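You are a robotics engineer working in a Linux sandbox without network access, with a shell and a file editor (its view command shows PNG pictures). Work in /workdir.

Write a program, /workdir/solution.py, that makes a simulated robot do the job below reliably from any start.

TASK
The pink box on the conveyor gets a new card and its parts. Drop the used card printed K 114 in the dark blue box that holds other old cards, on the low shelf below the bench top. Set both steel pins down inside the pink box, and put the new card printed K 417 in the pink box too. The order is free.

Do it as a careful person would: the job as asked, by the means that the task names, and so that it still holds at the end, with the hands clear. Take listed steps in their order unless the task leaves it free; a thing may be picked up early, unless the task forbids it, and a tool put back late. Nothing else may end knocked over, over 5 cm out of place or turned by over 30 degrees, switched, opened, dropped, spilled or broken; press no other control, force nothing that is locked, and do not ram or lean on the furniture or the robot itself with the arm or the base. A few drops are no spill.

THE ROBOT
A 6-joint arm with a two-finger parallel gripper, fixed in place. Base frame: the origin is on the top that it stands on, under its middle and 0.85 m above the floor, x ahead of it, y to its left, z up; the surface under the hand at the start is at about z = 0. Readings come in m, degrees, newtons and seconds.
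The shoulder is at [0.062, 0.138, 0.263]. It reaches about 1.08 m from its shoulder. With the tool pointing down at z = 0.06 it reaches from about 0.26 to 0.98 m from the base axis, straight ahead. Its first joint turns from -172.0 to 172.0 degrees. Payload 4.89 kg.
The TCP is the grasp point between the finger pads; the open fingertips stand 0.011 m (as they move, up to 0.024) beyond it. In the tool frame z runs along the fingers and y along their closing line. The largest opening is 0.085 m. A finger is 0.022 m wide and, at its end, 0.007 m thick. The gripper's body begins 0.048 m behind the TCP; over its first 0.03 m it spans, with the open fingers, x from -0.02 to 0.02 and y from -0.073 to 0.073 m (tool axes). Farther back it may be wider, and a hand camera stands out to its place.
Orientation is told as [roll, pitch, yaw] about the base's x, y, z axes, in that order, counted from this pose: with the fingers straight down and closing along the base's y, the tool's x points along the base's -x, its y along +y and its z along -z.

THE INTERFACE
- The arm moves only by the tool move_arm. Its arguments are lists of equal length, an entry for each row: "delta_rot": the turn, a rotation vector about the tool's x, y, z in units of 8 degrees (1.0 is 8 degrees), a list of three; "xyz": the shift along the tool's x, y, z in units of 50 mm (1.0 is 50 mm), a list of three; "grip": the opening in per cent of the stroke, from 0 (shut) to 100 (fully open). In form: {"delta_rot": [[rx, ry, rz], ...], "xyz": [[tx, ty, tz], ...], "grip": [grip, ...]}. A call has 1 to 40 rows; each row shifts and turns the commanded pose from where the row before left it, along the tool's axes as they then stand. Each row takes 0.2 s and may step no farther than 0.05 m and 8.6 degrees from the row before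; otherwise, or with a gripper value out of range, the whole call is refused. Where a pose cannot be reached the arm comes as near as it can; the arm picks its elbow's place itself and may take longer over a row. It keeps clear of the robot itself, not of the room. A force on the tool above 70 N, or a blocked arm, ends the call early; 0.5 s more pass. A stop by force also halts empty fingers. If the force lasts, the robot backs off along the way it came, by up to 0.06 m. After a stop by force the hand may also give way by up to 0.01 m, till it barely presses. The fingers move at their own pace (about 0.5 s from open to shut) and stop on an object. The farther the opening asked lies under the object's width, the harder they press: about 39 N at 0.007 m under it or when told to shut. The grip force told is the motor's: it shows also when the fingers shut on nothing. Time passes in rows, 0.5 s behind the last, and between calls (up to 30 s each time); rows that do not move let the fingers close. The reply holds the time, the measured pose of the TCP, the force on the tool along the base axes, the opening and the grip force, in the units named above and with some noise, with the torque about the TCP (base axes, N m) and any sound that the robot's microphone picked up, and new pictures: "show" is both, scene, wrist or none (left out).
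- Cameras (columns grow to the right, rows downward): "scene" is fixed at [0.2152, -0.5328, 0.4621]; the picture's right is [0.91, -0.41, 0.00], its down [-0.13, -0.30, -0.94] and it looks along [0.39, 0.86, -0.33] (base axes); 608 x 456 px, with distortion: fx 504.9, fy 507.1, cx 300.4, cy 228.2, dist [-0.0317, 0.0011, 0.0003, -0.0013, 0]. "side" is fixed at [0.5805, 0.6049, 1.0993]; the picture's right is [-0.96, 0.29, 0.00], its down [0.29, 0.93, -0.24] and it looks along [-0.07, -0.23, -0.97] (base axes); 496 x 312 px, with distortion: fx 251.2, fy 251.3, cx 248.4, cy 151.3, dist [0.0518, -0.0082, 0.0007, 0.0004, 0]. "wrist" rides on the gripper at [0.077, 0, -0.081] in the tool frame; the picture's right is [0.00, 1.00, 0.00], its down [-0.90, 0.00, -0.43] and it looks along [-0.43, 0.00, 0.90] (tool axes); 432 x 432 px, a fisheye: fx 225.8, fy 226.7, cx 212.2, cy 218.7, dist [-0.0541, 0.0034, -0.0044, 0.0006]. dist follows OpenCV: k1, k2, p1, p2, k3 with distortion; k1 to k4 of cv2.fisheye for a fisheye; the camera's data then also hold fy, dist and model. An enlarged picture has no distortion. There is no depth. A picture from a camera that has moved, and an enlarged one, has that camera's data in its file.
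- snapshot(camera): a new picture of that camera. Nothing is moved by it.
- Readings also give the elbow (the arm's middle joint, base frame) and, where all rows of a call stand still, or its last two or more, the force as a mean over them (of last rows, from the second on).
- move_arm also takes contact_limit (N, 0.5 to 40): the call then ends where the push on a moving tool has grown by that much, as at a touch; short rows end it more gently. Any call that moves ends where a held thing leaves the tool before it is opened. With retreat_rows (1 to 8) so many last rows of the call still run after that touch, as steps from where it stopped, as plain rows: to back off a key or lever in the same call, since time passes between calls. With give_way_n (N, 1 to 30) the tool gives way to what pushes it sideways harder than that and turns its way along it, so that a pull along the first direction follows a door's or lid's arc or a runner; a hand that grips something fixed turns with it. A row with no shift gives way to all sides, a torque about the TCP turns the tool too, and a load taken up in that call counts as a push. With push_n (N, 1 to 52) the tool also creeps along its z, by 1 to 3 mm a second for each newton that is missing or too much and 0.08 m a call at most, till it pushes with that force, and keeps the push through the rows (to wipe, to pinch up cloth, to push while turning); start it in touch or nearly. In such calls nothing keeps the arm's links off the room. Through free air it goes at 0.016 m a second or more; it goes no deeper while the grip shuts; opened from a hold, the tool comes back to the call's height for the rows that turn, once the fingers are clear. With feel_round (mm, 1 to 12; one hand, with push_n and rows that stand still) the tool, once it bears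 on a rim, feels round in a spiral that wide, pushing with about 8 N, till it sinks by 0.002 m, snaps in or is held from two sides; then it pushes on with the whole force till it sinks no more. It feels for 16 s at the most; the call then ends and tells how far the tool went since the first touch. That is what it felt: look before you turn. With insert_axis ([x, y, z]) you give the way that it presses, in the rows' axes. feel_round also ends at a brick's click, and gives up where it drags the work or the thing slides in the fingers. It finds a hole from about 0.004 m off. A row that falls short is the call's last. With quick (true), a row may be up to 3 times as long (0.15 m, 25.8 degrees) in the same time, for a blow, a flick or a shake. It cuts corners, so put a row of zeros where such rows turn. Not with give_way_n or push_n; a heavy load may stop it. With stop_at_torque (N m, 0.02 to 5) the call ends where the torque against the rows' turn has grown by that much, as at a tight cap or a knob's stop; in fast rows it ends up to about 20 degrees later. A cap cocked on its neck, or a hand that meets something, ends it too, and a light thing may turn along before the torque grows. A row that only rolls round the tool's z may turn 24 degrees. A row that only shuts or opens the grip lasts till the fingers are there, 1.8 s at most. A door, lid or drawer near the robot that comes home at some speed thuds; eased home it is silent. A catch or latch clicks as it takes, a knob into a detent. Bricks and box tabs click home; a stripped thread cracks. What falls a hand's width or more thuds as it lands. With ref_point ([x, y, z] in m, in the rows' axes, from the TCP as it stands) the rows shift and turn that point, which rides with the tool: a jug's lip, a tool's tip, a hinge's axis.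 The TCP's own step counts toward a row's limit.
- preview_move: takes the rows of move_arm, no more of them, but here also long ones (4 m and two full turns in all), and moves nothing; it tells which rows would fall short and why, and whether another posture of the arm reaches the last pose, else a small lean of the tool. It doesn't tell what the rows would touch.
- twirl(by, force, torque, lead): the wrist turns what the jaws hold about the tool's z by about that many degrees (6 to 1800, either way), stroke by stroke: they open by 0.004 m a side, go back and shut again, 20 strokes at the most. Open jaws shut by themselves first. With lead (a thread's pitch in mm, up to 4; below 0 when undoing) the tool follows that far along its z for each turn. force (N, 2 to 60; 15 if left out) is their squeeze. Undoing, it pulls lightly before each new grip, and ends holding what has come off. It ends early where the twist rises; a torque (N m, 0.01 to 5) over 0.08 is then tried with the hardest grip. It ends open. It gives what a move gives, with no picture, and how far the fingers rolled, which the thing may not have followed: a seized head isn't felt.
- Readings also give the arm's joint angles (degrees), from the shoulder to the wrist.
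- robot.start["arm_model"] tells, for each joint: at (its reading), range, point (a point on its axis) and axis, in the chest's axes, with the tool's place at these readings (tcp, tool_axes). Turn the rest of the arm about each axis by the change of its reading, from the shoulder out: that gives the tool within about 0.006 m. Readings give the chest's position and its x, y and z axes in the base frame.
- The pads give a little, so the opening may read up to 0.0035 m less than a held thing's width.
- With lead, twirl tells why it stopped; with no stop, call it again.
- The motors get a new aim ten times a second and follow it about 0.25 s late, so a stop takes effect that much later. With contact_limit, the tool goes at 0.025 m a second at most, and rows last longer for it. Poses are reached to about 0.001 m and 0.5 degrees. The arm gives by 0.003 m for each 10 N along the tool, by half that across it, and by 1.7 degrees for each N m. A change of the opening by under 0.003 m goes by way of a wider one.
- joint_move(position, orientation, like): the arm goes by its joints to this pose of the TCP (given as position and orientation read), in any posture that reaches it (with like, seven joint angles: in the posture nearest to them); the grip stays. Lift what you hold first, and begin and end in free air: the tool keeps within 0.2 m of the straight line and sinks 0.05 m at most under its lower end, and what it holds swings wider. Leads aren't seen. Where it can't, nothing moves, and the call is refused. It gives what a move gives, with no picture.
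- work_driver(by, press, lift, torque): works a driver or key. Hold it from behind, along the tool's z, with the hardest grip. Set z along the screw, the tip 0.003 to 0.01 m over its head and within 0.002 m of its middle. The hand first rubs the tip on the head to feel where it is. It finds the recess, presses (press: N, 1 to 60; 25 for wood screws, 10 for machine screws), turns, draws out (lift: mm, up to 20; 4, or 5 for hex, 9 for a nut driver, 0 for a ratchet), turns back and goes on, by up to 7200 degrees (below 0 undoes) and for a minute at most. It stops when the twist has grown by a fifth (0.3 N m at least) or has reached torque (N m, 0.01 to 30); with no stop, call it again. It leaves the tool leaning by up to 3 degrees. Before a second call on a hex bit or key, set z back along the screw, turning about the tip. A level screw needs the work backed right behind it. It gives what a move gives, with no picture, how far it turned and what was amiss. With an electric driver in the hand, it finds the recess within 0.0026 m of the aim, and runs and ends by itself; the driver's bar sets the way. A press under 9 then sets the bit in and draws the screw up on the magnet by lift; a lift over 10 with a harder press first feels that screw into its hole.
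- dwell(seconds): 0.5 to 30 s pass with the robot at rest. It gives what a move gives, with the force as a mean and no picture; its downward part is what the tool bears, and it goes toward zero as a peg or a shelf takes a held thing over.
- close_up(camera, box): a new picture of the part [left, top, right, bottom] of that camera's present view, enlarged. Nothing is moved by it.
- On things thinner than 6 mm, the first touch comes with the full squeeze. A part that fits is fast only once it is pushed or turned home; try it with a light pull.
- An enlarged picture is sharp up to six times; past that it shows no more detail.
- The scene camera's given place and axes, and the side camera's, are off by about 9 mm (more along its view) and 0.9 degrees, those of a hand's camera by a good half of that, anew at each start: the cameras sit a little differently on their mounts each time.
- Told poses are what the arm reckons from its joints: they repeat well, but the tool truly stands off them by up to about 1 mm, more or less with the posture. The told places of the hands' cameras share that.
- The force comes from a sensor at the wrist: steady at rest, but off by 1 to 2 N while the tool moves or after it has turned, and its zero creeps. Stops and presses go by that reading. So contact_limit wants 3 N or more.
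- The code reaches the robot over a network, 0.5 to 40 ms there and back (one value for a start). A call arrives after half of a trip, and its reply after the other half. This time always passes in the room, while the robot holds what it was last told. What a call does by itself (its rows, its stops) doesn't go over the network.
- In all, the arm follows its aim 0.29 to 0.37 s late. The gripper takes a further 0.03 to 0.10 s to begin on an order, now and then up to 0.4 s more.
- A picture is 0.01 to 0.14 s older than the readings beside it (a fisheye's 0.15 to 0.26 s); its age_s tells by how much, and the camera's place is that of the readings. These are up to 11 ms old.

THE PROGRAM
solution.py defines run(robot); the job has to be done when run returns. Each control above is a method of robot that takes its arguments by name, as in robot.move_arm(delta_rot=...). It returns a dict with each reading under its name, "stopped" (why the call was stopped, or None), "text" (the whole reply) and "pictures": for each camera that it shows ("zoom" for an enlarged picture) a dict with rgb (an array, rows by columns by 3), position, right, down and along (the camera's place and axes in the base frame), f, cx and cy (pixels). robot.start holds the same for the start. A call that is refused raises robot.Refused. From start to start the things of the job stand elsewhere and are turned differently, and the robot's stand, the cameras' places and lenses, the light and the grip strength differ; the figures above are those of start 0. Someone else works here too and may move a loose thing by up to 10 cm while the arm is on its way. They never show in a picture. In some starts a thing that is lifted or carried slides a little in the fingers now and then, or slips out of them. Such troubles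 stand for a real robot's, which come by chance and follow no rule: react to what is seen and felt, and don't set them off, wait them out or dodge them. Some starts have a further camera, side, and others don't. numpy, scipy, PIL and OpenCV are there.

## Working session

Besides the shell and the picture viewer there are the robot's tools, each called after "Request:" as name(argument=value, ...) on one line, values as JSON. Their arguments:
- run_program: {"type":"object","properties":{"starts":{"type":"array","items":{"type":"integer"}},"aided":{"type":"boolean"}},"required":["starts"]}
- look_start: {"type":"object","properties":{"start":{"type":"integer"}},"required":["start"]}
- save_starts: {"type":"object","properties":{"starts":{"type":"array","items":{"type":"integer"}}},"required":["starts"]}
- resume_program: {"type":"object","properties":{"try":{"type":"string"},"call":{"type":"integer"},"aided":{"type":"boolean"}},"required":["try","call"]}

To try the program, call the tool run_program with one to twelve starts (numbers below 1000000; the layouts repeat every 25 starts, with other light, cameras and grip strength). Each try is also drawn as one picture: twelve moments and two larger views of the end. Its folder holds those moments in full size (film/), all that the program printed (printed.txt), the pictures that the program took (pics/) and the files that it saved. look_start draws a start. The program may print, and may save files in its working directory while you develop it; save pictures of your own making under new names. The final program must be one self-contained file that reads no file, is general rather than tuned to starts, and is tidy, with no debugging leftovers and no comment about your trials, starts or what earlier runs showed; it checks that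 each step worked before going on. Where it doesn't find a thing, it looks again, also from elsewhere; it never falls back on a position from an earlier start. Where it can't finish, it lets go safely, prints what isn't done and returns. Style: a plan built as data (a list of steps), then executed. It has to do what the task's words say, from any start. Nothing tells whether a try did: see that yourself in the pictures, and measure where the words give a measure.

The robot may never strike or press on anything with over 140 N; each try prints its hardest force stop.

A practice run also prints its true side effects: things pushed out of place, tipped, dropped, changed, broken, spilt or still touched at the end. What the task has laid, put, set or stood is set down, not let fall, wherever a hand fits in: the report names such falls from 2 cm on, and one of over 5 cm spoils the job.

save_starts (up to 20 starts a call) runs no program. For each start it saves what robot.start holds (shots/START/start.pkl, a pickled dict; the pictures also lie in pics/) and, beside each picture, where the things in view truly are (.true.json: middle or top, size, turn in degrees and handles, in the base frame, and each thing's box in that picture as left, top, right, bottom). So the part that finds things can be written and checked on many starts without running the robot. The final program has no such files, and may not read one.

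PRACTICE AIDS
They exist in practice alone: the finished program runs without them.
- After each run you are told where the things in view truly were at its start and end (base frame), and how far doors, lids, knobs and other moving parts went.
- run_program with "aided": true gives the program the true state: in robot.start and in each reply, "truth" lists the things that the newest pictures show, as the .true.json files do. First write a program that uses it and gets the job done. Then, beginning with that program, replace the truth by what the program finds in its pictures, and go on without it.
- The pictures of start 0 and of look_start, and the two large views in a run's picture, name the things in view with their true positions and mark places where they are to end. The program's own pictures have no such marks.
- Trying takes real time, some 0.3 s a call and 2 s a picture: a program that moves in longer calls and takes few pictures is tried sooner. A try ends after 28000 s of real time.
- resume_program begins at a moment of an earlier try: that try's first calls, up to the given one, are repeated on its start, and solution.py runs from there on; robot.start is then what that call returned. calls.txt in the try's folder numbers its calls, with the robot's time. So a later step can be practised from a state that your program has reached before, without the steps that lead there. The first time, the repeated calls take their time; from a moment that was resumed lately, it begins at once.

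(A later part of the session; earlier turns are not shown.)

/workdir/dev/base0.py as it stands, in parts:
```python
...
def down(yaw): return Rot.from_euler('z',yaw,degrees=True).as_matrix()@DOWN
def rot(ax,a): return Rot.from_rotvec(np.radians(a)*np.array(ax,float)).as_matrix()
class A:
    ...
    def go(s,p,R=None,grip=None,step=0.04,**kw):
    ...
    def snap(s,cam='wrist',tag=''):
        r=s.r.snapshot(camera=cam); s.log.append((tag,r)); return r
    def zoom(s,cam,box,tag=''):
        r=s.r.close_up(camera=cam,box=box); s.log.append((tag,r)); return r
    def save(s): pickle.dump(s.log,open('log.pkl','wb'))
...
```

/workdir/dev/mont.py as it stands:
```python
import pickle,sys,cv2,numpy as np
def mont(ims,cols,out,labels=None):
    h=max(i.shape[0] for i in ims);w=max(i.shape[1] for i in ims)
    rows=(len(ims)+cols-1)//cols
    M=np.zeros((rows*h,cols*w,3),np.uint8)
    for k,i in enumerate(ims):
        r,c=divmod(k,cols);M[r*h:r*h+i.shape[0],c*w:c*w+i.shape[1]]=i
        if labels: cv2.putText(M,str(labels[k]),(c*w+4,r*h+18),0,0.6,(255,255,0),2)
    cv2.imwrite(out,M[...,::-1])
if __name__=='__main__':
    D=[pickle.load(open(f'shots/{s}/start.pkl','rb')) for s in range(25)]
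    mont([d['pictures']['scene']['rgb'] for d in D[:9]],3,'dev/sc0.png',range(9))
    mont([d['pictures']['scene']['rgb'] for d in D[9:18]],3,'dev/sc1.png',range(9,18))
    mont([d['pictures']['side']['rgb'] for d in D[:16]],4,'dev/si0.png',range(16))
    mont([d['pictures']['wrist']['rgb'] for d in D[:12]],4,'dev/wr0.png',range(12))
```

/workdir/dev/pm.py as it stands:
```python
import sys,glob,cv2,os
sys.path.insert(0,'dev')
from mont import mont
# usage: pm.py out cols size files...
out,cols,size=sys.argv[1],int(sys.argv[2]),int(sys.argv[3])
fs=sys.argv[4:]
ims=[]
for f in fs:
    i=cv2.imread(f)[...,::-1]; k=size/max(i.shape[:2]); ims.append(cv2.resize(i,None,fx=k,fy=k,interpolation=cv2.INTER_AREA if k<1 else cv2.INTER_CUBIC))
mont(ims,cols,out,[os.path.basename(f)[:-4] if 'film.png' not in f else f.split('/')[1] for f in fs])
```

Request:
run_program(starts=[0], aided=true)

```text
start 0: the program ran to its end; ended at 47 s after 50 calls; force stops 0; side effects: none; picture: runs/004_start0/film.png
truly, at the start (base frame, m): used card middle [0.67, 0.245, 0.125], turned 0.0 degrees; small plastic box middle [0.315, 0.419, -0.223], turned -151.0 degrees; steel pin middle [0.868, 0.043, 0.027], turned 47.0 degrees; plastic box middle [0.2, 0.7, 0.074], turned 0.0 degrees; steel pin middle [0.918, 0.04, 0.027], turned 52.0 degrees; box card middle [0.67, 0.33, 0.125], turned 0.0 degrees; parts bin middle [0.661, 0.275, 0.063], turned 0.0 degrees
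truly, at the end (base frame, m): used card middle [0.201, 0.7, 0.004], turned 90.0 degrees; small plastic box middle [0.315, 0.419, -0.223], turned -151.0 degrees; steel pin middle [0.868, 0.043, 0.027], turned 47.0 degrees; plastic box middle [0.2, 0.7, 0.074], turned 0.0 degrees; steel pin middle [0.918, 0.04, 0.027], turned 52.0 degrees; box card middle [0.67, 0.33, 0.125], turned 0.0 degrees; clamp jaw middle [0.14, 1.007, 0.068], slid to 0.0 (shut 0.0, open 0.04); conveyor roller middle [0.339, 0.705, -0.025], turned to 0.0 degrees (shut 0.0, open 360.0); drive roller middle [0.059, 0.705, -0.025], turned to 0.0 degrees (shut 0.0, open 360.0); conveyor roller middle [0.395, 0.705, -0.025], turned to 0.0 degrees (shut 0.0, open 360.0); conveyor roller middle [0.003, 0.705, -0.025], turned to 0.0 degrees (shut 0.0, open 360.0); conveyor roller middle [0.451, 0.705, -0.025], turned to 0.0 degrees (shut 0.0, open 360.0); conveyor roller middle [-0.053, 0.705, -0.025], turned to 0.0 degrees (shut 0.0, open 360.0); conveyor roller middle [0.505, 0.705, -0.025], turned to 0.0 degrees (shut 0.0, open 360.0)
truly, parts that move: right card clip turns from 0 (shut) to 12 (open) degrees: -0 at the start, -0 to -0 on the way, -0 at the end; conveyor roller turns from 0 (shut) to 360 (open) degrees: 0 at the start, 0 to 0 on the way, 0 at the end; conveyor roller turns from 0 (shut) to 360 (open) degrees: 0 at the start, 0 to 0 on the way, 0 at the end; conveyor roller turns from 0 (shut) to 360 (open) degrees: 0 at the start, 0 to 0 on the way, 0 at the end; conveyor roller turns from 0 (shut) to 360 (open) degrees: 0 at the start, 0 to 0 on the way, 0 at the end; conveyor roller turns from 0 (shut) to 360 (open) degrees: 0 at the start, 0 to 0 on the way, 0 at the end; drive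 roller turns from 0 (shut) to 360 (open) degrees: 0 at the start, 0 to 0 on the way, 0 at the end; conveyor roller turns from 0 (shut) to 360 (open) degrees: 0 at the start, 0 to 0 on the way, 0 at the end
67  0.243 0.2  ] err [-0.1  0.7  1.1] [0. 0. 0.] None F [0.5, 0.1, -0.2] w 0.0811 0.0 [10.0, 28.4, 0.0, 91.2, 119.6, 90.0, 10.0]
go [0.67  0.243 0.15 ] err [-0.2  0.  -0.8] [ 0.   0.1 -0.1] None F [0.7, -0.1, 0.7] w 0.0811 0.0 [9.9, 32.2, 0.0, 94.0, 126.1, 90.0, 10.0]
go [0.67  0.243 0.128] err [ 0.7 -0.6  0.6] [0. 0. 0.] None F [-0.7, -0.5, -0.4] w 0.0811 0.0 [9.9, 33.9, 0.0, 94.7, 128.7, 90.0, 9.9]
grip 78 [0.6707, 0.2424, 0.1286] None F [-0.6, -0.2, -0.3] w 0.0673 3.0
go [0.67  0.243 0.3  ] err [-0.3 -0.2 -0.3] [0. 0. 0.] None F [-0.6, -0.1, -1.4] w 0.0673 3.7 [9.9, 23.1, 0.0, 83.6, 106.7, 90.0, 10.0]
go [0.2 0.7 0.3] err [ 0.3  0.5 -2.3] [-0.3 -0.1  0.1] None F [1.0, 2.7, -2.2] w 0.0673 3.3 [67.9, 31.3, 0.0, 71.4, 102.4, 90.2, -22.2]
go [0.2  0.7  0.06] err [0.7 0.5 0.2] [-0.2  0.   0. ] None F [1.6, 2.9, -1.8] w 0.0673 3.2 [67.9, 46.0, 0.0, 84.8, 130.6, 90.1, -22.2]
    {'name': 'used card', 'centre': [0.201, 0.7, 0.059], 'size': [0.21, 0.074, 0.0], 'yaw': 90.0, 'tilt': 4, 'foot_top_z': [0.05, 0.069]}
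go [0.2  0.7  0.01] err [ 0.1  0.7 10.9] [ 0.2 -0.1  0.1] stopped in row 2: the force on the tool changed by as much as was asked; the commanded pose now lies on the row's line, as far along as the tool got F [-0.5, -0.8, 1.7] w 0.0673 3.2 [67.9, 49.5, 0.0, 85.4, 135.1, 90.0, -22.2]
    {'name': 'used card', 'centre': [0.2, 0.7, 0.02], 'size': [0.21, 0.074, 0.0], 'yaw': 90.0, 'tilt': 5, 'foot_top_z': [0.01, 0.03]}
t: 43.0
position: [0.2001, 0.7007, 0.0209]
orientation: [-0.1, -0.2, 90.1]
force: [-0.5, -0.8, 1.7]
wrist_torque: [0.08, -0.05, 0.01]
grip_width: 0.0673
grip_force: 3.2
joint angles: [67.9, 49.5, 0.0, 85.4, 135.1, 90.0, -22.2]
elbow: [0.1749, 0.302, 0.539]
joints allow a turn about the tool's z of: [190.0, -150.0]
chest position: [-0.0001, -0.0001, 0.263]
chest axes: [[1.0, 0.0, 0.0], [0.0, 1.0, 0.0], [0.0, 0.0, 1.0]]
stopped in row 2: the force on the tool changed by as much as was asked; the commanded pose now lies on the row's line, as far along as the tool got
grip 100 [0.2001, 0.7007, 0.0209] None F [-1.2, -0.4, 0.6] w 0.0851 0.1
    {'name': 'used card', 'centre': [0.201, 0.7, 0.004], 'size': [0.21, 0.074, 0.0], 'yaw': 90.0, 'tilt': 0, 'foot_top_z': [0.004, 0.004]}
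go [0.2  0.75 0.3 ] err [ 0.3 -1.3  0.8] [-0.  -0.1 -0.4] None F [-0.4, -0.6, 0.6] w 0.0851 0.1 [69.3, 38.0, 0.0, 60.1, 98.1, 90.1, -20.3]
    {'name': 'used card', 'centre': [0.201, 0.7, 0.004], 'size': [0.21, 0.074, 0.0], 'yaw': 90.0, 'tilt': 0, 'foot_top_z': [0.004, 0.004]}
```

```bash
cd /workdir; head -16 runs/004_start0/printed.txt | cut -c1-200; python dev/pm.py dev/a.png 3 608 runs/004_start0/pics/*_zoom.png
```

```text
go [0.72   0.2875 0.3   ] err [-0.5  0.9 -0.3] [-0.1  0.1 -0.1] None F [0.9, -0.3, 0.6] w 0.0851 0.1 [12.9, 31.9, 0.0, 70.2, 102.0, 90.1, 13.0]
go [0.67 0.33 0.28] err [ 0.4 -1.1  0.4] [-0.1 -0.1  0.1] None F [2.3, 2.7, -0.9] w 0.0851 0.1 [17.2, 28.8, 0.0, 77.9, 106.7, 90.1, -72.9]
go [0.67 0.23 0.28] err [ 0.  45.7  0.4] [  0.26  -0.37 -82.1 ] None F [2.1, 3.9, -1.1] w 0.0851 0.0 [12.8, 25.5, 0.0, 83.1, 109.0, 90.1, -175.1]
go [0.75 0.06 0.28] err [-80.  215.7   0.4] [ 6.100e-01 -1.100e-01 -1.716e+02] None F [1.7, 4.3, -1.7] w 0.0851 0.1 [12.8, 25.5, 0.0, 83.1, 109.0, 90.1, -175.6]
go [0.92 0.05 0.15] err [-249.7  226.7  130.2] [ 6.100e-01 -1.100e-01 -1.716e+02] None F [2.2, 4.6, -1.1] w 0.0851 0.0 [12.9, 25.6, 0.0, 82.9, 108.9, 90.1, -175.5]
go [0.75 0.06 0.28] err [-7.970e+01  2.167e+02  1.000e-01] [   0.2    -0.74 -171.6 ] None F [2.3, 4.5, -0.5] w 0.0851 0.1 [13.1, 25.8, 0.0, 82.6, 108.4, 90.5, -175.3]
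go [0.4  0.3  0.35] err [269.3 -22.7 -70. ] [   0.2    -0.74 -171.6 ] None F [2.4, 4.5, -1.4] w 0.0851 0.2 [13.1, 25.7, 0.0, 82.7, 108.5, 90.5, -175.3]
go [0.3  0.35 0.3 ] err [-0.5 -0.1 -0.7] [ 0.1 -0.2 -0.1] None F [1.8, 2.5, -0.8] w 0.0851 0.0 [37.2, -8.6, 0.0, 119.9, 111.5, 90.0, -52.7]
go [0.3  0.27 0.08] err [ 0.5 -0.1  1.1] [ 0.2 -0.   0. ] None F [2.0, 2.7, -0.1] w 0.0851 0.0 [26.4, 10.3, 0.0, 145.7, 156.1, 89.8, -63.6]
go [ 0.3   0.3  -0.05] err [-0.6 -0.9 -1.2] [-0.4  0.2 -0. ] None F [1.9, 2.6, -0.2] w 0.0851 0.1 [31.0, 41.1, 0.0, 141.6, 182.3, 90.2, -58.9]
go [0.35 0.31 0.05] err [-0.1 -0.2  0.6] [ 0.1 -0.2  0.4] None F [1.0, 0.1, -0.4] w 0.0851 0.0 [28.5, 21.9, 0.0, 136.7, 158.8, 90.0, 28.1]
go [0.35 0.31 0.3 ] err [-0.4 -0.1 -0.3] [ 0.2  0.1 -0.1] None F [0.8, -0.2, -0.4] w 0.0851 0.2 [28.4, -8.6, 0.0, 119.7, 111.2, 89.8, 28.5]
go [0.67  0.243 0.2  ] err [-0.1  0.7  1.1] [0. 0. 0.] None F [0.5, 0.1, -0.2] w 0.0811 0.0 [10.0, 28.4, 0.0, 91.2, 119.6, 90.0, 10.0]
go [0.67  0.243 0.15 ] err [-0.2  0.  -0.8] [ 0.   0.1 -0.1] None F [0.7, -0.1, 0.7] w 0.0811 0.0 [9.9, 32.2, 0.0, 94.0, 126.1, 90.0, 10.0]
go [0.67  0.243 0.128] err [ 0.7 -0.6  0.6] [0. 0. 0.] None F [-0.7, -0.5, -0.4] w 0.0811 0.0 [9.9, 33.9, 0.0, 94.7, 128.7, 90.0, 9.9]
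grip 78 [0.6707, 0.2424, 0.1286] None F [-0.6, -0.2, -0.3] w 0.0673 3.0
```

View /workdir/dev/a.png

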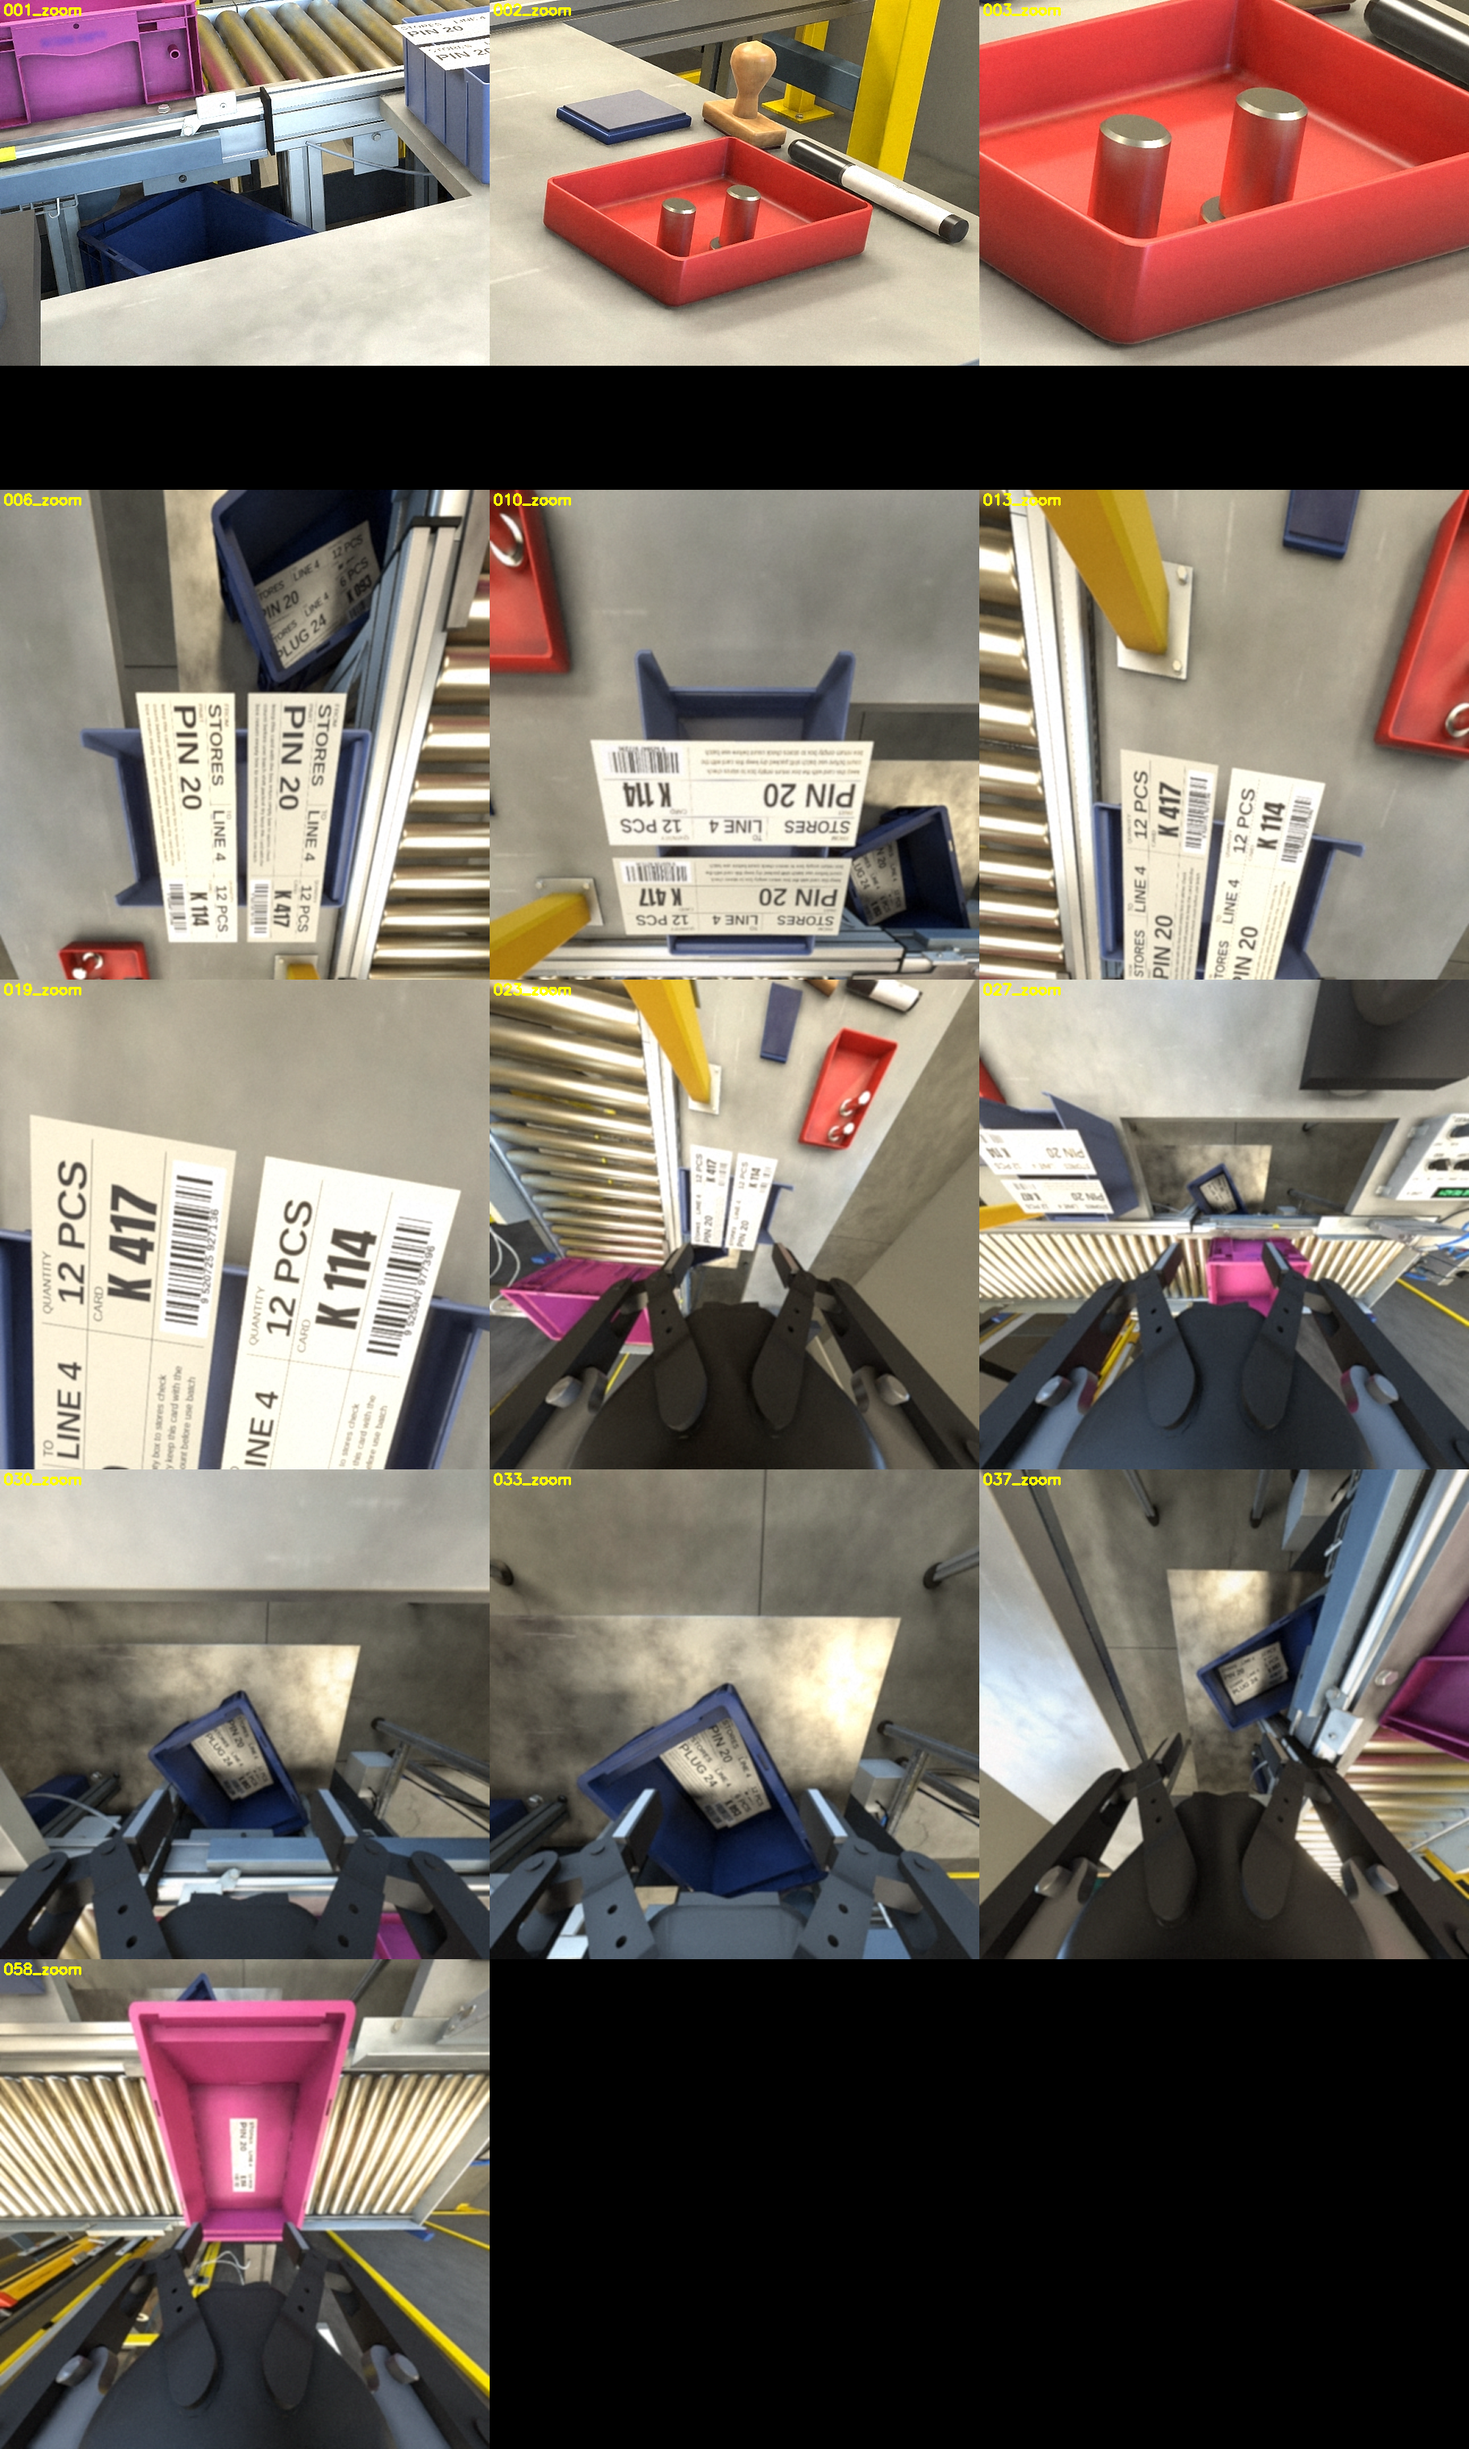

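```bash
cd /workdir; cat > dev/geo.py <<'E'
import numpy as np, cv2, pickle, json, glob
from scipy.spatial.transform import Rotation as Rot
class V:
    def __init__(s,p):
        s.rgb=p['rgb']; s.o=np.array(p['position'],float)
        s.R=Rot.from_matrix(np.column_stack([p['right'],p['down'],p['along']])).as_matrix()
        s.f=np.array([p['f'],p.get('fy',p['f'])]); s.c=np.array([p['cx'],p['cy']]); s.model=p.get('model'); s.d=p.get('dist')
    def proj(s,P):
        q=(np.asarray(P,float)-s.o)@s.R
        x,y,z=q[...,0],q[...,1],q[...,2]
        if s.model=='fisheye':
            r=np.hypot(x,y)+1e-12; t=np.arctan2(r,z); k=s.d
            td=t*(1+k[0]*t**2+k[1]*t**4+k[2]*t**6+k[3]*t**8); uv=np.stack([x,y],-1)*(td/r)[...,None]; bad=t>1.2
        else:
            zz=np.maximum(z,1e-6); a,b=x/zz,y/zz; r2=a*a+b*b; bad=(z<1e-3)|(r2>9)
            if s.model:
                k1,k2,p1,p2,k3=s.d; g=1+k1*r2+k2*r2**2+k3*r2**3; bad|=r2>2.2
                a,b=a*g+2*p1*a*b+p2*(r2+2*a*a),b*g+p1*(r2+2*b*b)+2*p2*a*b
            uv=np.stack([a,b],-1)
        return np.where(bad[...,None],-1e3,uv*s.f+s.c)
    def ray(s,uv):
        uv=np.array(uv,float).reshape(-1,1,2); K=np.array([[s.f[0],0,s.c[0]],[0,s.f[1],s.c[1]],[0,0,1]])
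        if s.model=='fisheye': n=cv2.fisheye.undistortPoints(uv,K,np.array(s.d))
        else: n=cv2.undistortPoints(uv,K,np.array(s.d) if s.model else None)
        n=np.c_[n.reshape(-1,2),np.ones(len(n))]@s.R.T
        return n/np.linalg.norm(n,axis=1,keepdims=True)
    def hit(s,uv,z,ax=2):
        d=s.ray(uv); return s.o+d*((z-s.o[ax])/d[:,ax])[:,None]
    def ortho(s,x0,x1,y0,y1,z,res=0.001,grid=0.05):
        X,Y=np.meshgrid(np.arange(x0,x1,res),np.arange(y1,y0,-res))
        uv=s.proj(np.stack([X,Y,np.full_like(X,z)],-1)).astype(np.float32)
        im=cv2.remap(s.rgb,uv[...,0],uv[...,1],cv2.INTER_LINEAR)
        if grid:
            for x in np.arange(np.ceil(x0/grid)*grid,x1,grid):
                c=int(round((x-x0)/res)); im[::4,min(c,im.shape[1]-1)]=(0,255,0); cv2.putText(im,'%.2f'%x,(c,10),0,0.35,(255,0,0))
            for y in np.arange(np.ceil(y0/grid)*grid,y1,grid):
                r=int(round((y1-y)/res)); im[min(r,im.shape[0]-1),::4]=(0,255,0); cv2.putText(im,'%.2f'%y,(0,r),0,0.35,(255,0,0))
        return im
def truth(s):
    th={}
    for f in glob.glob(f'/workdir/shots/{s}/pics/*.true.json'):
        for t in json.load(open(f))['things']: th[(t['name'],tuple(t['centre']))]=t
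    o={}
    for k in sorted(th): o.setdefault(k[0],[]).append(th[k])
    return o
E
cat > dev/t1.py <<'E'
import sys; sys.path.insert(0,'dev')
from geo import *; from mont import mont
L=pickle.load(open('runs/004_start0/log.pkl','rb'))
vs=[V(r['pictures']['wrist']) for t,r in L if t=='g' and 'wrist' in r['pictures']]
ims=[vs[0].ortho(0.3,1.2,-0.1,0.55,0),vs[1].ortho(-0.15,0.75,0,0.65,0),vs[2].ortho(-0.15,0.75,0,0.65,0),vs[4].ortho(-0.15,0.75,0,0.65,0)]
mont(ims,2,'dev/a.png')
for s in range(25):
    T=truth(s); p=T['plastic box'][0]; a=np.radians(p['yaw']); R=np.array([[np.cos(a),-np.sin(a)],[np.sin(a),np.cos(a)]])
    c=lambda q:(R.T@(np.array(q[:2])-p['centre'][:2])+[0.2,0.7]).round(3)
    b=T['small plastic box'][0]
    d=pickle.load(open(f'shots/{s}/start.pkl','rb'))
    print(s,'yaw',p['yaw'],'axis',c([0.06,0]),'dark',c(b['centre']),(b['yaw']-p['yaw']+90)%180,'pin',c(T['steel pin'][0]['centre']),'hand',c(d['position']),d['joint angles'],d['pictures']['wrist']['f'])
E
python dev/t1.py
```

```text
0 yaw 0.0 axis [0.06 0.  ] dark [0.315 0.419] 119.0 pin [0.868 0.043] hand [0.567 0.128] [-0.6, 3.2, 0.0, 99.6, 102.7, 90.0, -0.6] 225.8
1 yaw -45.0 axis [0.043 0.042] dark [0.312 0.414] 81.0 pin [0.868 0.026] hand [0.196 0.565] [14.4, 4.9, 0.0, 89.2, 94.1, 89.9, 14.3] 225.8
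2 yaw -45.0 axis [0.043 0.042] dark [0.283 0.423] 121.0 pin [0.868 0.112] hand [0.233 0.514] [7.8, -0.1, 0.0, 92.6, 92.5, 90.0, 7.8] 225.8
3 yaw -45.0 axis [0.043 0.042] dark [0.329 0.395] 136.0 pin [0.868 0.064] hand [0.562 0.116] [-51.7, 2.1, 0.0, 90.8, 92.9, 90.0, -51.7] 225.8
4 yaw -90.0 axis [0.1  0.06] dark [0.252 0.364] 9.0 pin [0.918 0.086] hand [0.661 0.012] [-108.7, 8.6, 0.0, 93.1, 101.7, 89.9, -108.8] 225.8
5 yaw 0.0 axis [0.06 0.  ] dark [0.334 0.418] 113.0 pin [0.868 0.163] hand [0.433 0.159] [3.8, -14.8, 0.0, 108.8, 94.1, 90.0, 3.9] 225.8
6 yaw -90.0 axis [0.15 0.11] dark [0.229 0.437] 39.0 pin [0.918 0.169] hand [0.436 0.455] [-57.0, -7.8, 0.0, 108.2, 100.5, 90.0, -57.0] 225.8
7 yaw -45.0 axis [0.443 0.093] dark [0.26  0.404] 81.0 pin [0.868 0.098] hand [0.455 0.489] [23.5, -16.0, 0.0, 100.8, 84.9, 90.0, 23.7] 225.8
8 yaw -45.0 axis [0.043 0.042] dark [0.278 0.427] 2.0 pin [0.899 0.205] hand [0.487 0.007] [-67.1, -9.0, 0.0, 101.7, 92.6, 90.0, -67.1] 225.8
9 yaw -90.0 axis [0.05 0.11] dark [0.287 0.433] 125.0 pin [0.918 0.131] hand [0.572 0.079] [-108.3, 2.0, 0.0, 86.7, 88.5, 90.0, -108.2] 225.8
10 yaw -45.0 axis [0.043 0.042] dark [0.264 0.363] 22.0 pin [0.868 0.013] hand [ 0.458 -0.076] [-79.0, -10.7, 0.0, 107.8, 97.2, 90.0, -79.0] 225.8
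11 yaw 0.0 axis [0.06 0.  ] dark [0.219 0.331] 168.0 pin [0.868 0.136] hand [0.545 0.184] [5.8, 1.2, 0.0, 88.5, 89.7, 90.0, 5.8] 225.8
12 yaw 0.0 axis [0.06 0.  ] dark [0.338 0.359] 94.0 pin [0.868 0.04 ] hand [0.482 0.194] [8.0, -6.3, 0.0, 98.1, 91.8, 90.0, 8.0] 225.8
13 yaw 0.0 axis [0.06 0.  ] dark [0.251 0.326] 179.0 pin [0.868 0.063] hand [0.276 0.363] [40.7, -12.2, 0.0, 107.8, 95.6, 90.0, 40.7] 225.8
14 yaw 0.0 axis [0.06 0.  ] dark [0.235 0.421] 39.0 pin [0.868 0.151] hand [0.432 0.325] [25.4, -2.1, 0.0, 94.6, 92.5, 90.0, 25.5] 225.8
15 yaw 0.0 axis [0.06 0.  ] dark [0.293 0.381] 13.0 pin [0.868 0.074] hand [0.114 0.491] [68.0, -1.2, 0.0, 102.8, 101.6, 90.0, 68.0] 225.8
16 yaw -45.0 axis [0.043 0.042] dark [0.315 0.404] 116.0 pin [0.868 0.033] hand [0.556 0.205] [-41.8, 4.1, 0.0, 91.0, 95.2, 90.0, -41.9] 225.8
17 yaw -90.0 axis [0.35 0.06] dark [0.223 0.392] 176.0 pin [0.918 0.109] hand [0.323 0.614] [-11.2, 6.3, 0.0, 87.5, 93.9, 90.0, -11.2] 225.8
18 yaw -90.0 axis [0.2  0.06] dark [0.299 0.338] 178.0 pin [0.918 0.173] hand [0.464 0.431] [-52.5, -7.4, 0.0, 103.7, 96.3, 90.0, -52.5] 225.8
19 yaw 0.0 axis [0.06 0.  ] dark [0.196 0.396] 40.0 pin [0.868 0.124] hand [0.377 0.252] [19.1, -15.0, 0.0, 104.6, 89.6, 90.0, 19.1] 225.8
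20 yaw -45.0 axis [0.043 0.042] dark [0.295 0.363] 28.0 pin [0.869 0.008] hand [0.171 0.518] [14.1, -1.9, 0.0, 99.1, 97.2, 90.0, 14.2] 225.8
21 yaw -90.0 axis [0.25 0.06] dark [0.199 0.358] 17.0 pin [0.918 0.119] hand [0.422 0.54 ] [-34.9, 0.5, 0.0, 97.5, 98.0, 90.0, -35.0] 225.8
22 yaw -45.0 axis [0.043 0.042] dark [0.232 0.35 ] 179.0 pin [0.868 0.121] hand [0.128 0.438] [13.6, -15.0, 0.0, 104.6, 89.5, 90.0, 13.6] 225.8
23 yaw -45.0 axis [0.393 0.093] dark [0.195 0.343] 18.0 pin [0.869 0.078] hand [0.771 0.205] [-48.3, -16.6, 0.0, 107.2, 90.7, 90.1, -48.3] 225.8
24 yaw -90.0 axis [0.2  0.06] dark [0.225 0.376] 88.0 pin [0.918 0.143] hand [0.175 0.491] [-14.7, -10.6, 0.0, 107.9, 97.2, 90.0, -14.7] 225.8
```

View /workdir/dev/a.png

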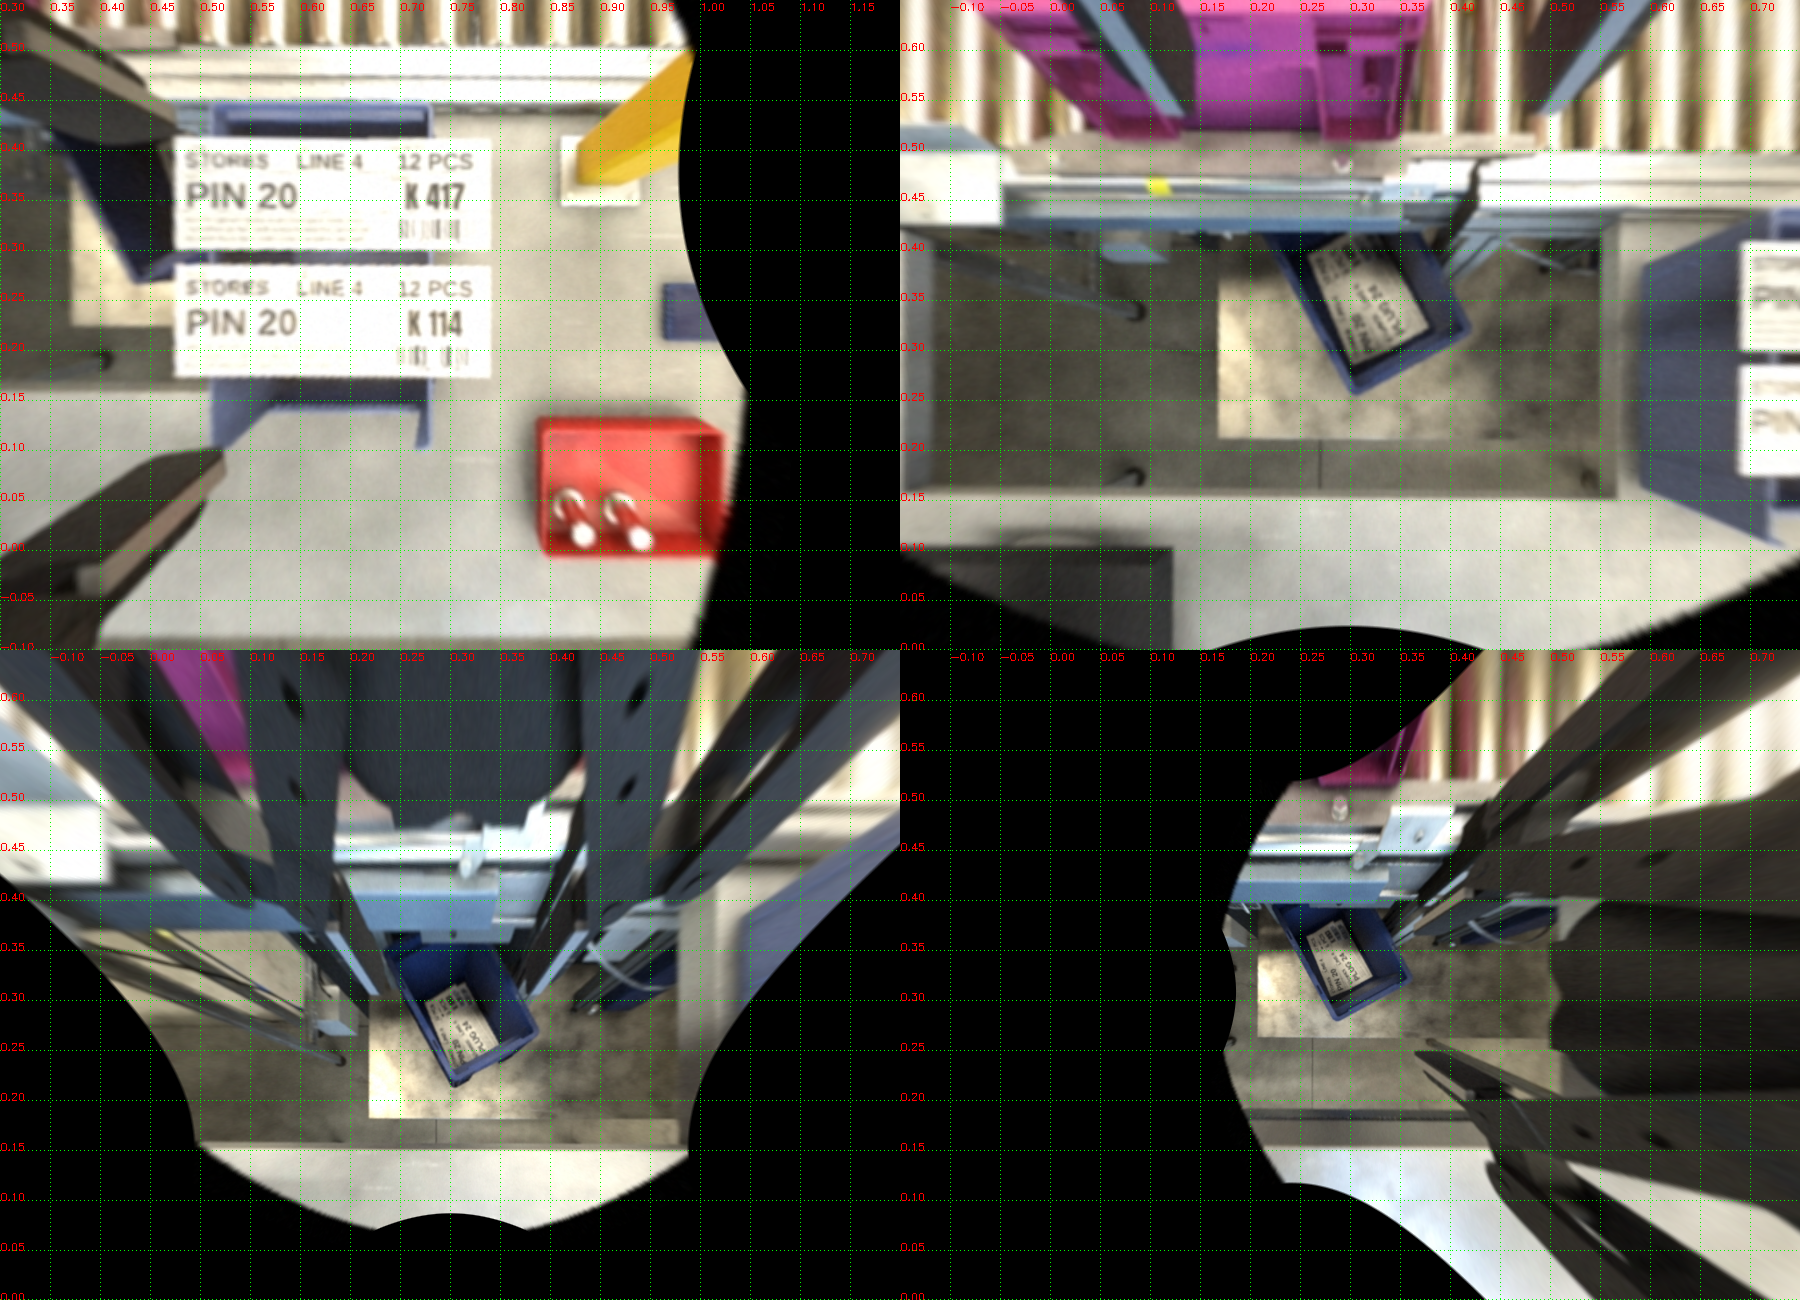

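```bash
cd /workdir; cat dev/base0.py - > solution.py <<'E'
def run(robot):
    a=A(robot)
    a.go([0.55,0.2,0.33],down(-24.5),grip=92); a.zoom('scene',[200,0,440,180],'h')
    a.go([0.55,0.2,0.33],down(65.5)); a.zoom('scene',[200,0,440,180],'h')
    a.go([0.50,0.09,0.17],down(65.5)); a.zoom('scene',[100,0,500,300],'h')
    a.go([0.50,0.09,0.17],down(-24.5)); a.zoom('scene',[100,0,500,300],'h')
    a.go([0.35,0.31,0.2],down(90))
    for x in (0.42,0.3,0.18):
        a.go([x,0.36,0.05],down(90)); a.snap(tag='g');a.zoom('wrist',[92,50,332,290],'gz')
        a.go([x,0.36,-0.10],rot([1,0,0],20)@down(90)); a.snap(tag='g');a.zoom('wrist',[92,110,332,350],'gz')
        a.go([x,0.36,0.05],down(90))
    for x in (0.18,0.36):
        a.go([x,0.40,0.2],down(20));a.go([x,0.40,0.2],down(-60))
        a.go([x,0.37,0.1],down(-90)); a.snap(tag='g');a.zoom('wrist',[112,20,312,220],'gz')
    a.go([0.4,0.40,0.4],down(0))
    a.zoom('scene',[40,250,200,370],'s');a.zoom('scene',[160,250,320,370],'s')
    a.save()
E
```

```text
(no output)
```

Request:
run_program(starts=[0], aided=true)

```text
start 0: the program ran to its end; ended at 46 s after 43 calls; force stops 0; side effects: none; picture: runs/005_start0/film.png
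truly, at the start (base frame, m): used card middle [0.67, 0.245, 0.125], turned 0.0 degrees; small plastic box middle [0.315, 0.419, -0.223], turned -151.0 degrees; steel pin middle [0.868, 0.043, 0.027], turned 47.0 degrees; plastic box middle [0.2, 0.7, 0.074], turned 0.0 degrees; steel pin middle [0.918, 0.04, 0.027], turned 52.0 degrees; box card middle [0.67, 0.33, 0.125], turned 0.0 degrees; parts bin middle [0.661, 0.275, 0.063], turned 0.0 degrees
truly, at the end (base frame, m): used card middle [0.67, 0.245, 0.125], turned 0.0 degrees; small plastic box middle [0.315, 0.419, -0.223], turned -151.0 degrees; steel pin middle [0.868, 0.043, 0.027], turned 47.0 degrees; plastic box middle [0.2, 0.7, 0.074], turned 0.0 degrees; steel pin middle [0.918, 0.04, 0.027], turned 52.0 degrees; box card middle [0.67, 0.33, 0.125], turned 0.0 degrees
truly, parts that move: right card clip turns from 0 (shut) to 12 (open) degrees: -0 at the start, -0 to -0 on the way, -0 at the end; conveyor roller turns from 0 (shut) to 360 (open) degrees: 0 at the start, 0 to 0 on the way, 0 at the end; conveyor roller turns from 0 (shut) to 360 (open) degrees: 0 at the start, 0 to 0 on the way, 0 at the end; conveyor roller turns from 0 (shut) to 360 (open) degrees: 0 at the start, 0 to 0 on the way, 0 at the end; conveyor roller turns from 0 (shut) to 360 (open) degrees: 0 at the start, 0 to 0 on the way, 0 at the end; conveyor roller turns from 0 (shut) to 360 (open) degrees: 0 at the start, 0 to 0 on the way, 0 at the end; conveyor roller turns from 0 (shut) to 360 (open) degrees: 0 at the start, 0 to 0 on the way, 0 at the end; drive roller turns from 0 (shut) to 360 (open) degrees: 0 at the start, 0 to 0 on the way, 0 at the end
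0.3 0.5 0.3] [-0.13 -0.27 -0.3 ] None F [0.1, -0.9, 0.8] w 0.0785 0.0 [-5.7, 6.4, 0.0, 127.9, 134.5, 90.1, 19.0]
go [0.35 0.31 0.2 ] err [-0.4 -0.7  1. ] [0.2 0.  0.1] None F [2.4, 3.1, -1.3] w 0.0785 0.0 [28.3, -0.6, 0.0, 129.3, 128.8, 89.8, -61.7]
go [0.42 0.36 0.05] err [-0.1 -0.2 -0.3] [0.2 0.2 0. ] None F [2.6, 2.8, -0.5] w 0.0785 0.1 [29.6, 28.6, 0.0, 122.8, 151.3, 89.7, -60.3]
go [ 0.42  0.36 -0.1 ] err [ 0.2 -0.1  1.1] [-0.2   0.09  0.03] None F [1.1, 3.0, -0.2] w 0.0785 0.1 [20.5, 54.7, 0.0, 126.9, 188.7, 71.4, -68.4]
go [0.42 0.36 0.05] err [-0.9 -0.6 -0.6] [ 0.5 -0.2 -0.1] None F [1.5, 2.6, -2.0] w 0.0785 0.0 [29.6, 28.5, 0.0, 123.3, 152.3, 89.7, -60.3]
go [0.3  0.36 0.05] err [-0.1  0.5 -0.1] [-0.5 -0.2 -0.1] None F [1.6, 2.7, -0.6] w 0.0785 0.0 [38.6, 22.7, 0.0, 134.9, 157.5, 90.5, -51.3]
go [ 0.3   0.36 -0.1 ] err [-0.1  0.4  0.7] [-0.    0.09  0.13] None F [1.7, 3.2, -0.4] w 0.0785 0.0 [27.7, 58.5, 0.0, 139.2, 207.2, 72.3, -60.9]
go [0.3  0.36 0.05] err [-0.4 -0.7 -0.8] [ 0.4 -0.  -0.1] None F [1.5, 2.3, -1.7] w 0.0785 0.1 [38.0, 22.7, 0.0, 135.5, 158.5, 89.7, -51.9]
go [0.18 0.36 0.05] err [ 0.3 -0.2  0.9] [-0.2  0.1 -0.1] None F [2.0, 3.0, -0.9] w 0.0785 0.1 [50.9, 18.5, 0.0, 143.5, 161.8, 90.1, -39.0]
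go [ 0.18  0.36 -0.1 ] err [ 0.2  0.2 38.1] [-5.1   0.19  0.16] None F [1.1, 2.4, -0.5] w 0.0785 0.0 [43.3, 53.1, 0.0, 148.7, 212.0, 79.1, -45.8]
go [0.18 0.36 0.05] err [-0.2 -0.5 -0.5] [ 0.1 -0.2 -0.1] None F [1.7, 3.1, -0.8] w 0.0785 0.0 [50.9, 18.8, 0.0, 143.9, 162.9, 90.1, -39.0]
go [0.18 0.4  0.2 ] err [0.  0.4 0.6] [ 0.07 -0.19  0.2 ] None F [1.1, 1.1, -0.5] w 0.0785 0.1 [54.7, -1.4, 0.0, 130.2, 128.9, 90.1, 34.5]
go [0.18 0.4  0.2 ] err [ 0.   0.7 -1.3] [-0.19  0.12  0.1 ] None F [-0.5, -1.7, 0.8] w 0.0785 0.0 [54.7, -1.0, 0.0, 130.0, 128.8, 90.0, 114.6]
go [0.18 0.37 0.1 ] err [-0.5 -0.3  0.4] [ 0.1  0.3 -0.2] None F [-0.7, -2.4, 1.3] w 0.0785 0.0 [51.7, 9.4, 0.0, 140.7, 150.0, 89.7, 141.9]
go [0.36 0.4  0.2 ] err [-0.3  0.2  0.5] [0.15 0.16 0.3 ] None F [0.1, 0.3, -0.8] w 0.0785 0.1 [37.5, 9.7, 0.0, 117.9, 127.6, 89.8, 17.2]
go [0.36 0.4  0.2 ] err [-0.5  0.1  0.2] [ 0.01 -0.22 -0.2 ] None F [-0.7, -1.7, 0.3] w 0.0785 0.1 [37.7, 9.6, 0.0, 118.1, 127.9, 90.1, 97.9]
go [0.36 0.37 0.1 ] err [0.5 0.  0.2] [-0.1  0.2 -0. ] None F [-0.8, -3.3, 1.0] w 0.0785 0.1 [34.6, 18.7, 0.0, 126.8, 145.3, 90.0, 124.6]
go [0.4 0.4 0.4] err [-2.5  0.8  0.5] [-0.2 -0.5 -0. ] None F [0.6, -0.3, -0.5] w 0.0785 0.0 [35.3, 2.2, 0.0, 94.5, 97.0, 90.4, 35.3]
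```

```bash
cd /workdir; cat > dev/t2.py <<'E'
import sys; sys.path.insert(0,'dev')
from geo import *; from mont import mont
from base0 import down
L=pickle.load(open('runs/005_start0/log.pkl','rb'))
def plane(v,o,ex,ey,a0,a1,b0,b1,res,grid):
    A,B=np.meshgrid(np.arange(a0,a1,res),np.arange(b1,b0,-res))
    uv=v.proj(np.array(o)+A[...,None]*ex+B[...,None]*ey).astype(np.float32)
    im=cv2.remap(v.rgb,uv[...,0],uv[...,1],cv2.INTER_LINEAR); im=(255*(im/255)**0.7).astype(np.uint8)
    for x in np.arange(np.ceil(a0/grid)*grid,a1,grid):
        c=int(round((x-a0)/res)); im[::4,min(c,im.shape[1]-1)]=(0,255,0); cv2.putText(im,'%d'%round(x*100),(c,10),0,0.35,(255,0,0))
    for y in np.arange(np.ceil(b0/grid)*grid,b1,grid):
        r=int(round((b1-y)/res)); im[min(r,im.shape[0]-1),::4]=(0,255,0); cv2.putText(im,'%d'%round(y*100),(0,r),0,0.35,(255,0,0))
    return im
if __name__=='__main__':
    h=[V(r['pictures']['zoom']) for t,r in L if t=='h']
    R=down(65.5);R2=down(-24.5)
    ims=[plane(h[2],[0.5,0.09,0.17],R[:,1],-R[:,2],-0.14,0.14,-0.04,0.30,0.0005,0.02),plane(h[3],[0.5,0.09,0.17],R2[:,0],-R2[:,2],-0.14,0.14,-0.04,0.30,0.0005,0.02)]
    mont(ims,2,'dev/a.png')
    g=[V(r['pictures']['wrist']) for t,r in L if t=='g'];s=[V(r['pictures']['zoom']) for t,r in L if t=='s']
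    ims=[plane(v,[0,0.445,0],np.array([1,0,0]),np.array([0,0,1]),0.0,0.6,-0.22,0.06,0.0008,0.02) for v in [g[0],g[2],g[4],g[3]]+s]
    mont(ims,2,'dev/b.png')
E
python dev/t2.py
```

```text
(no output)
```

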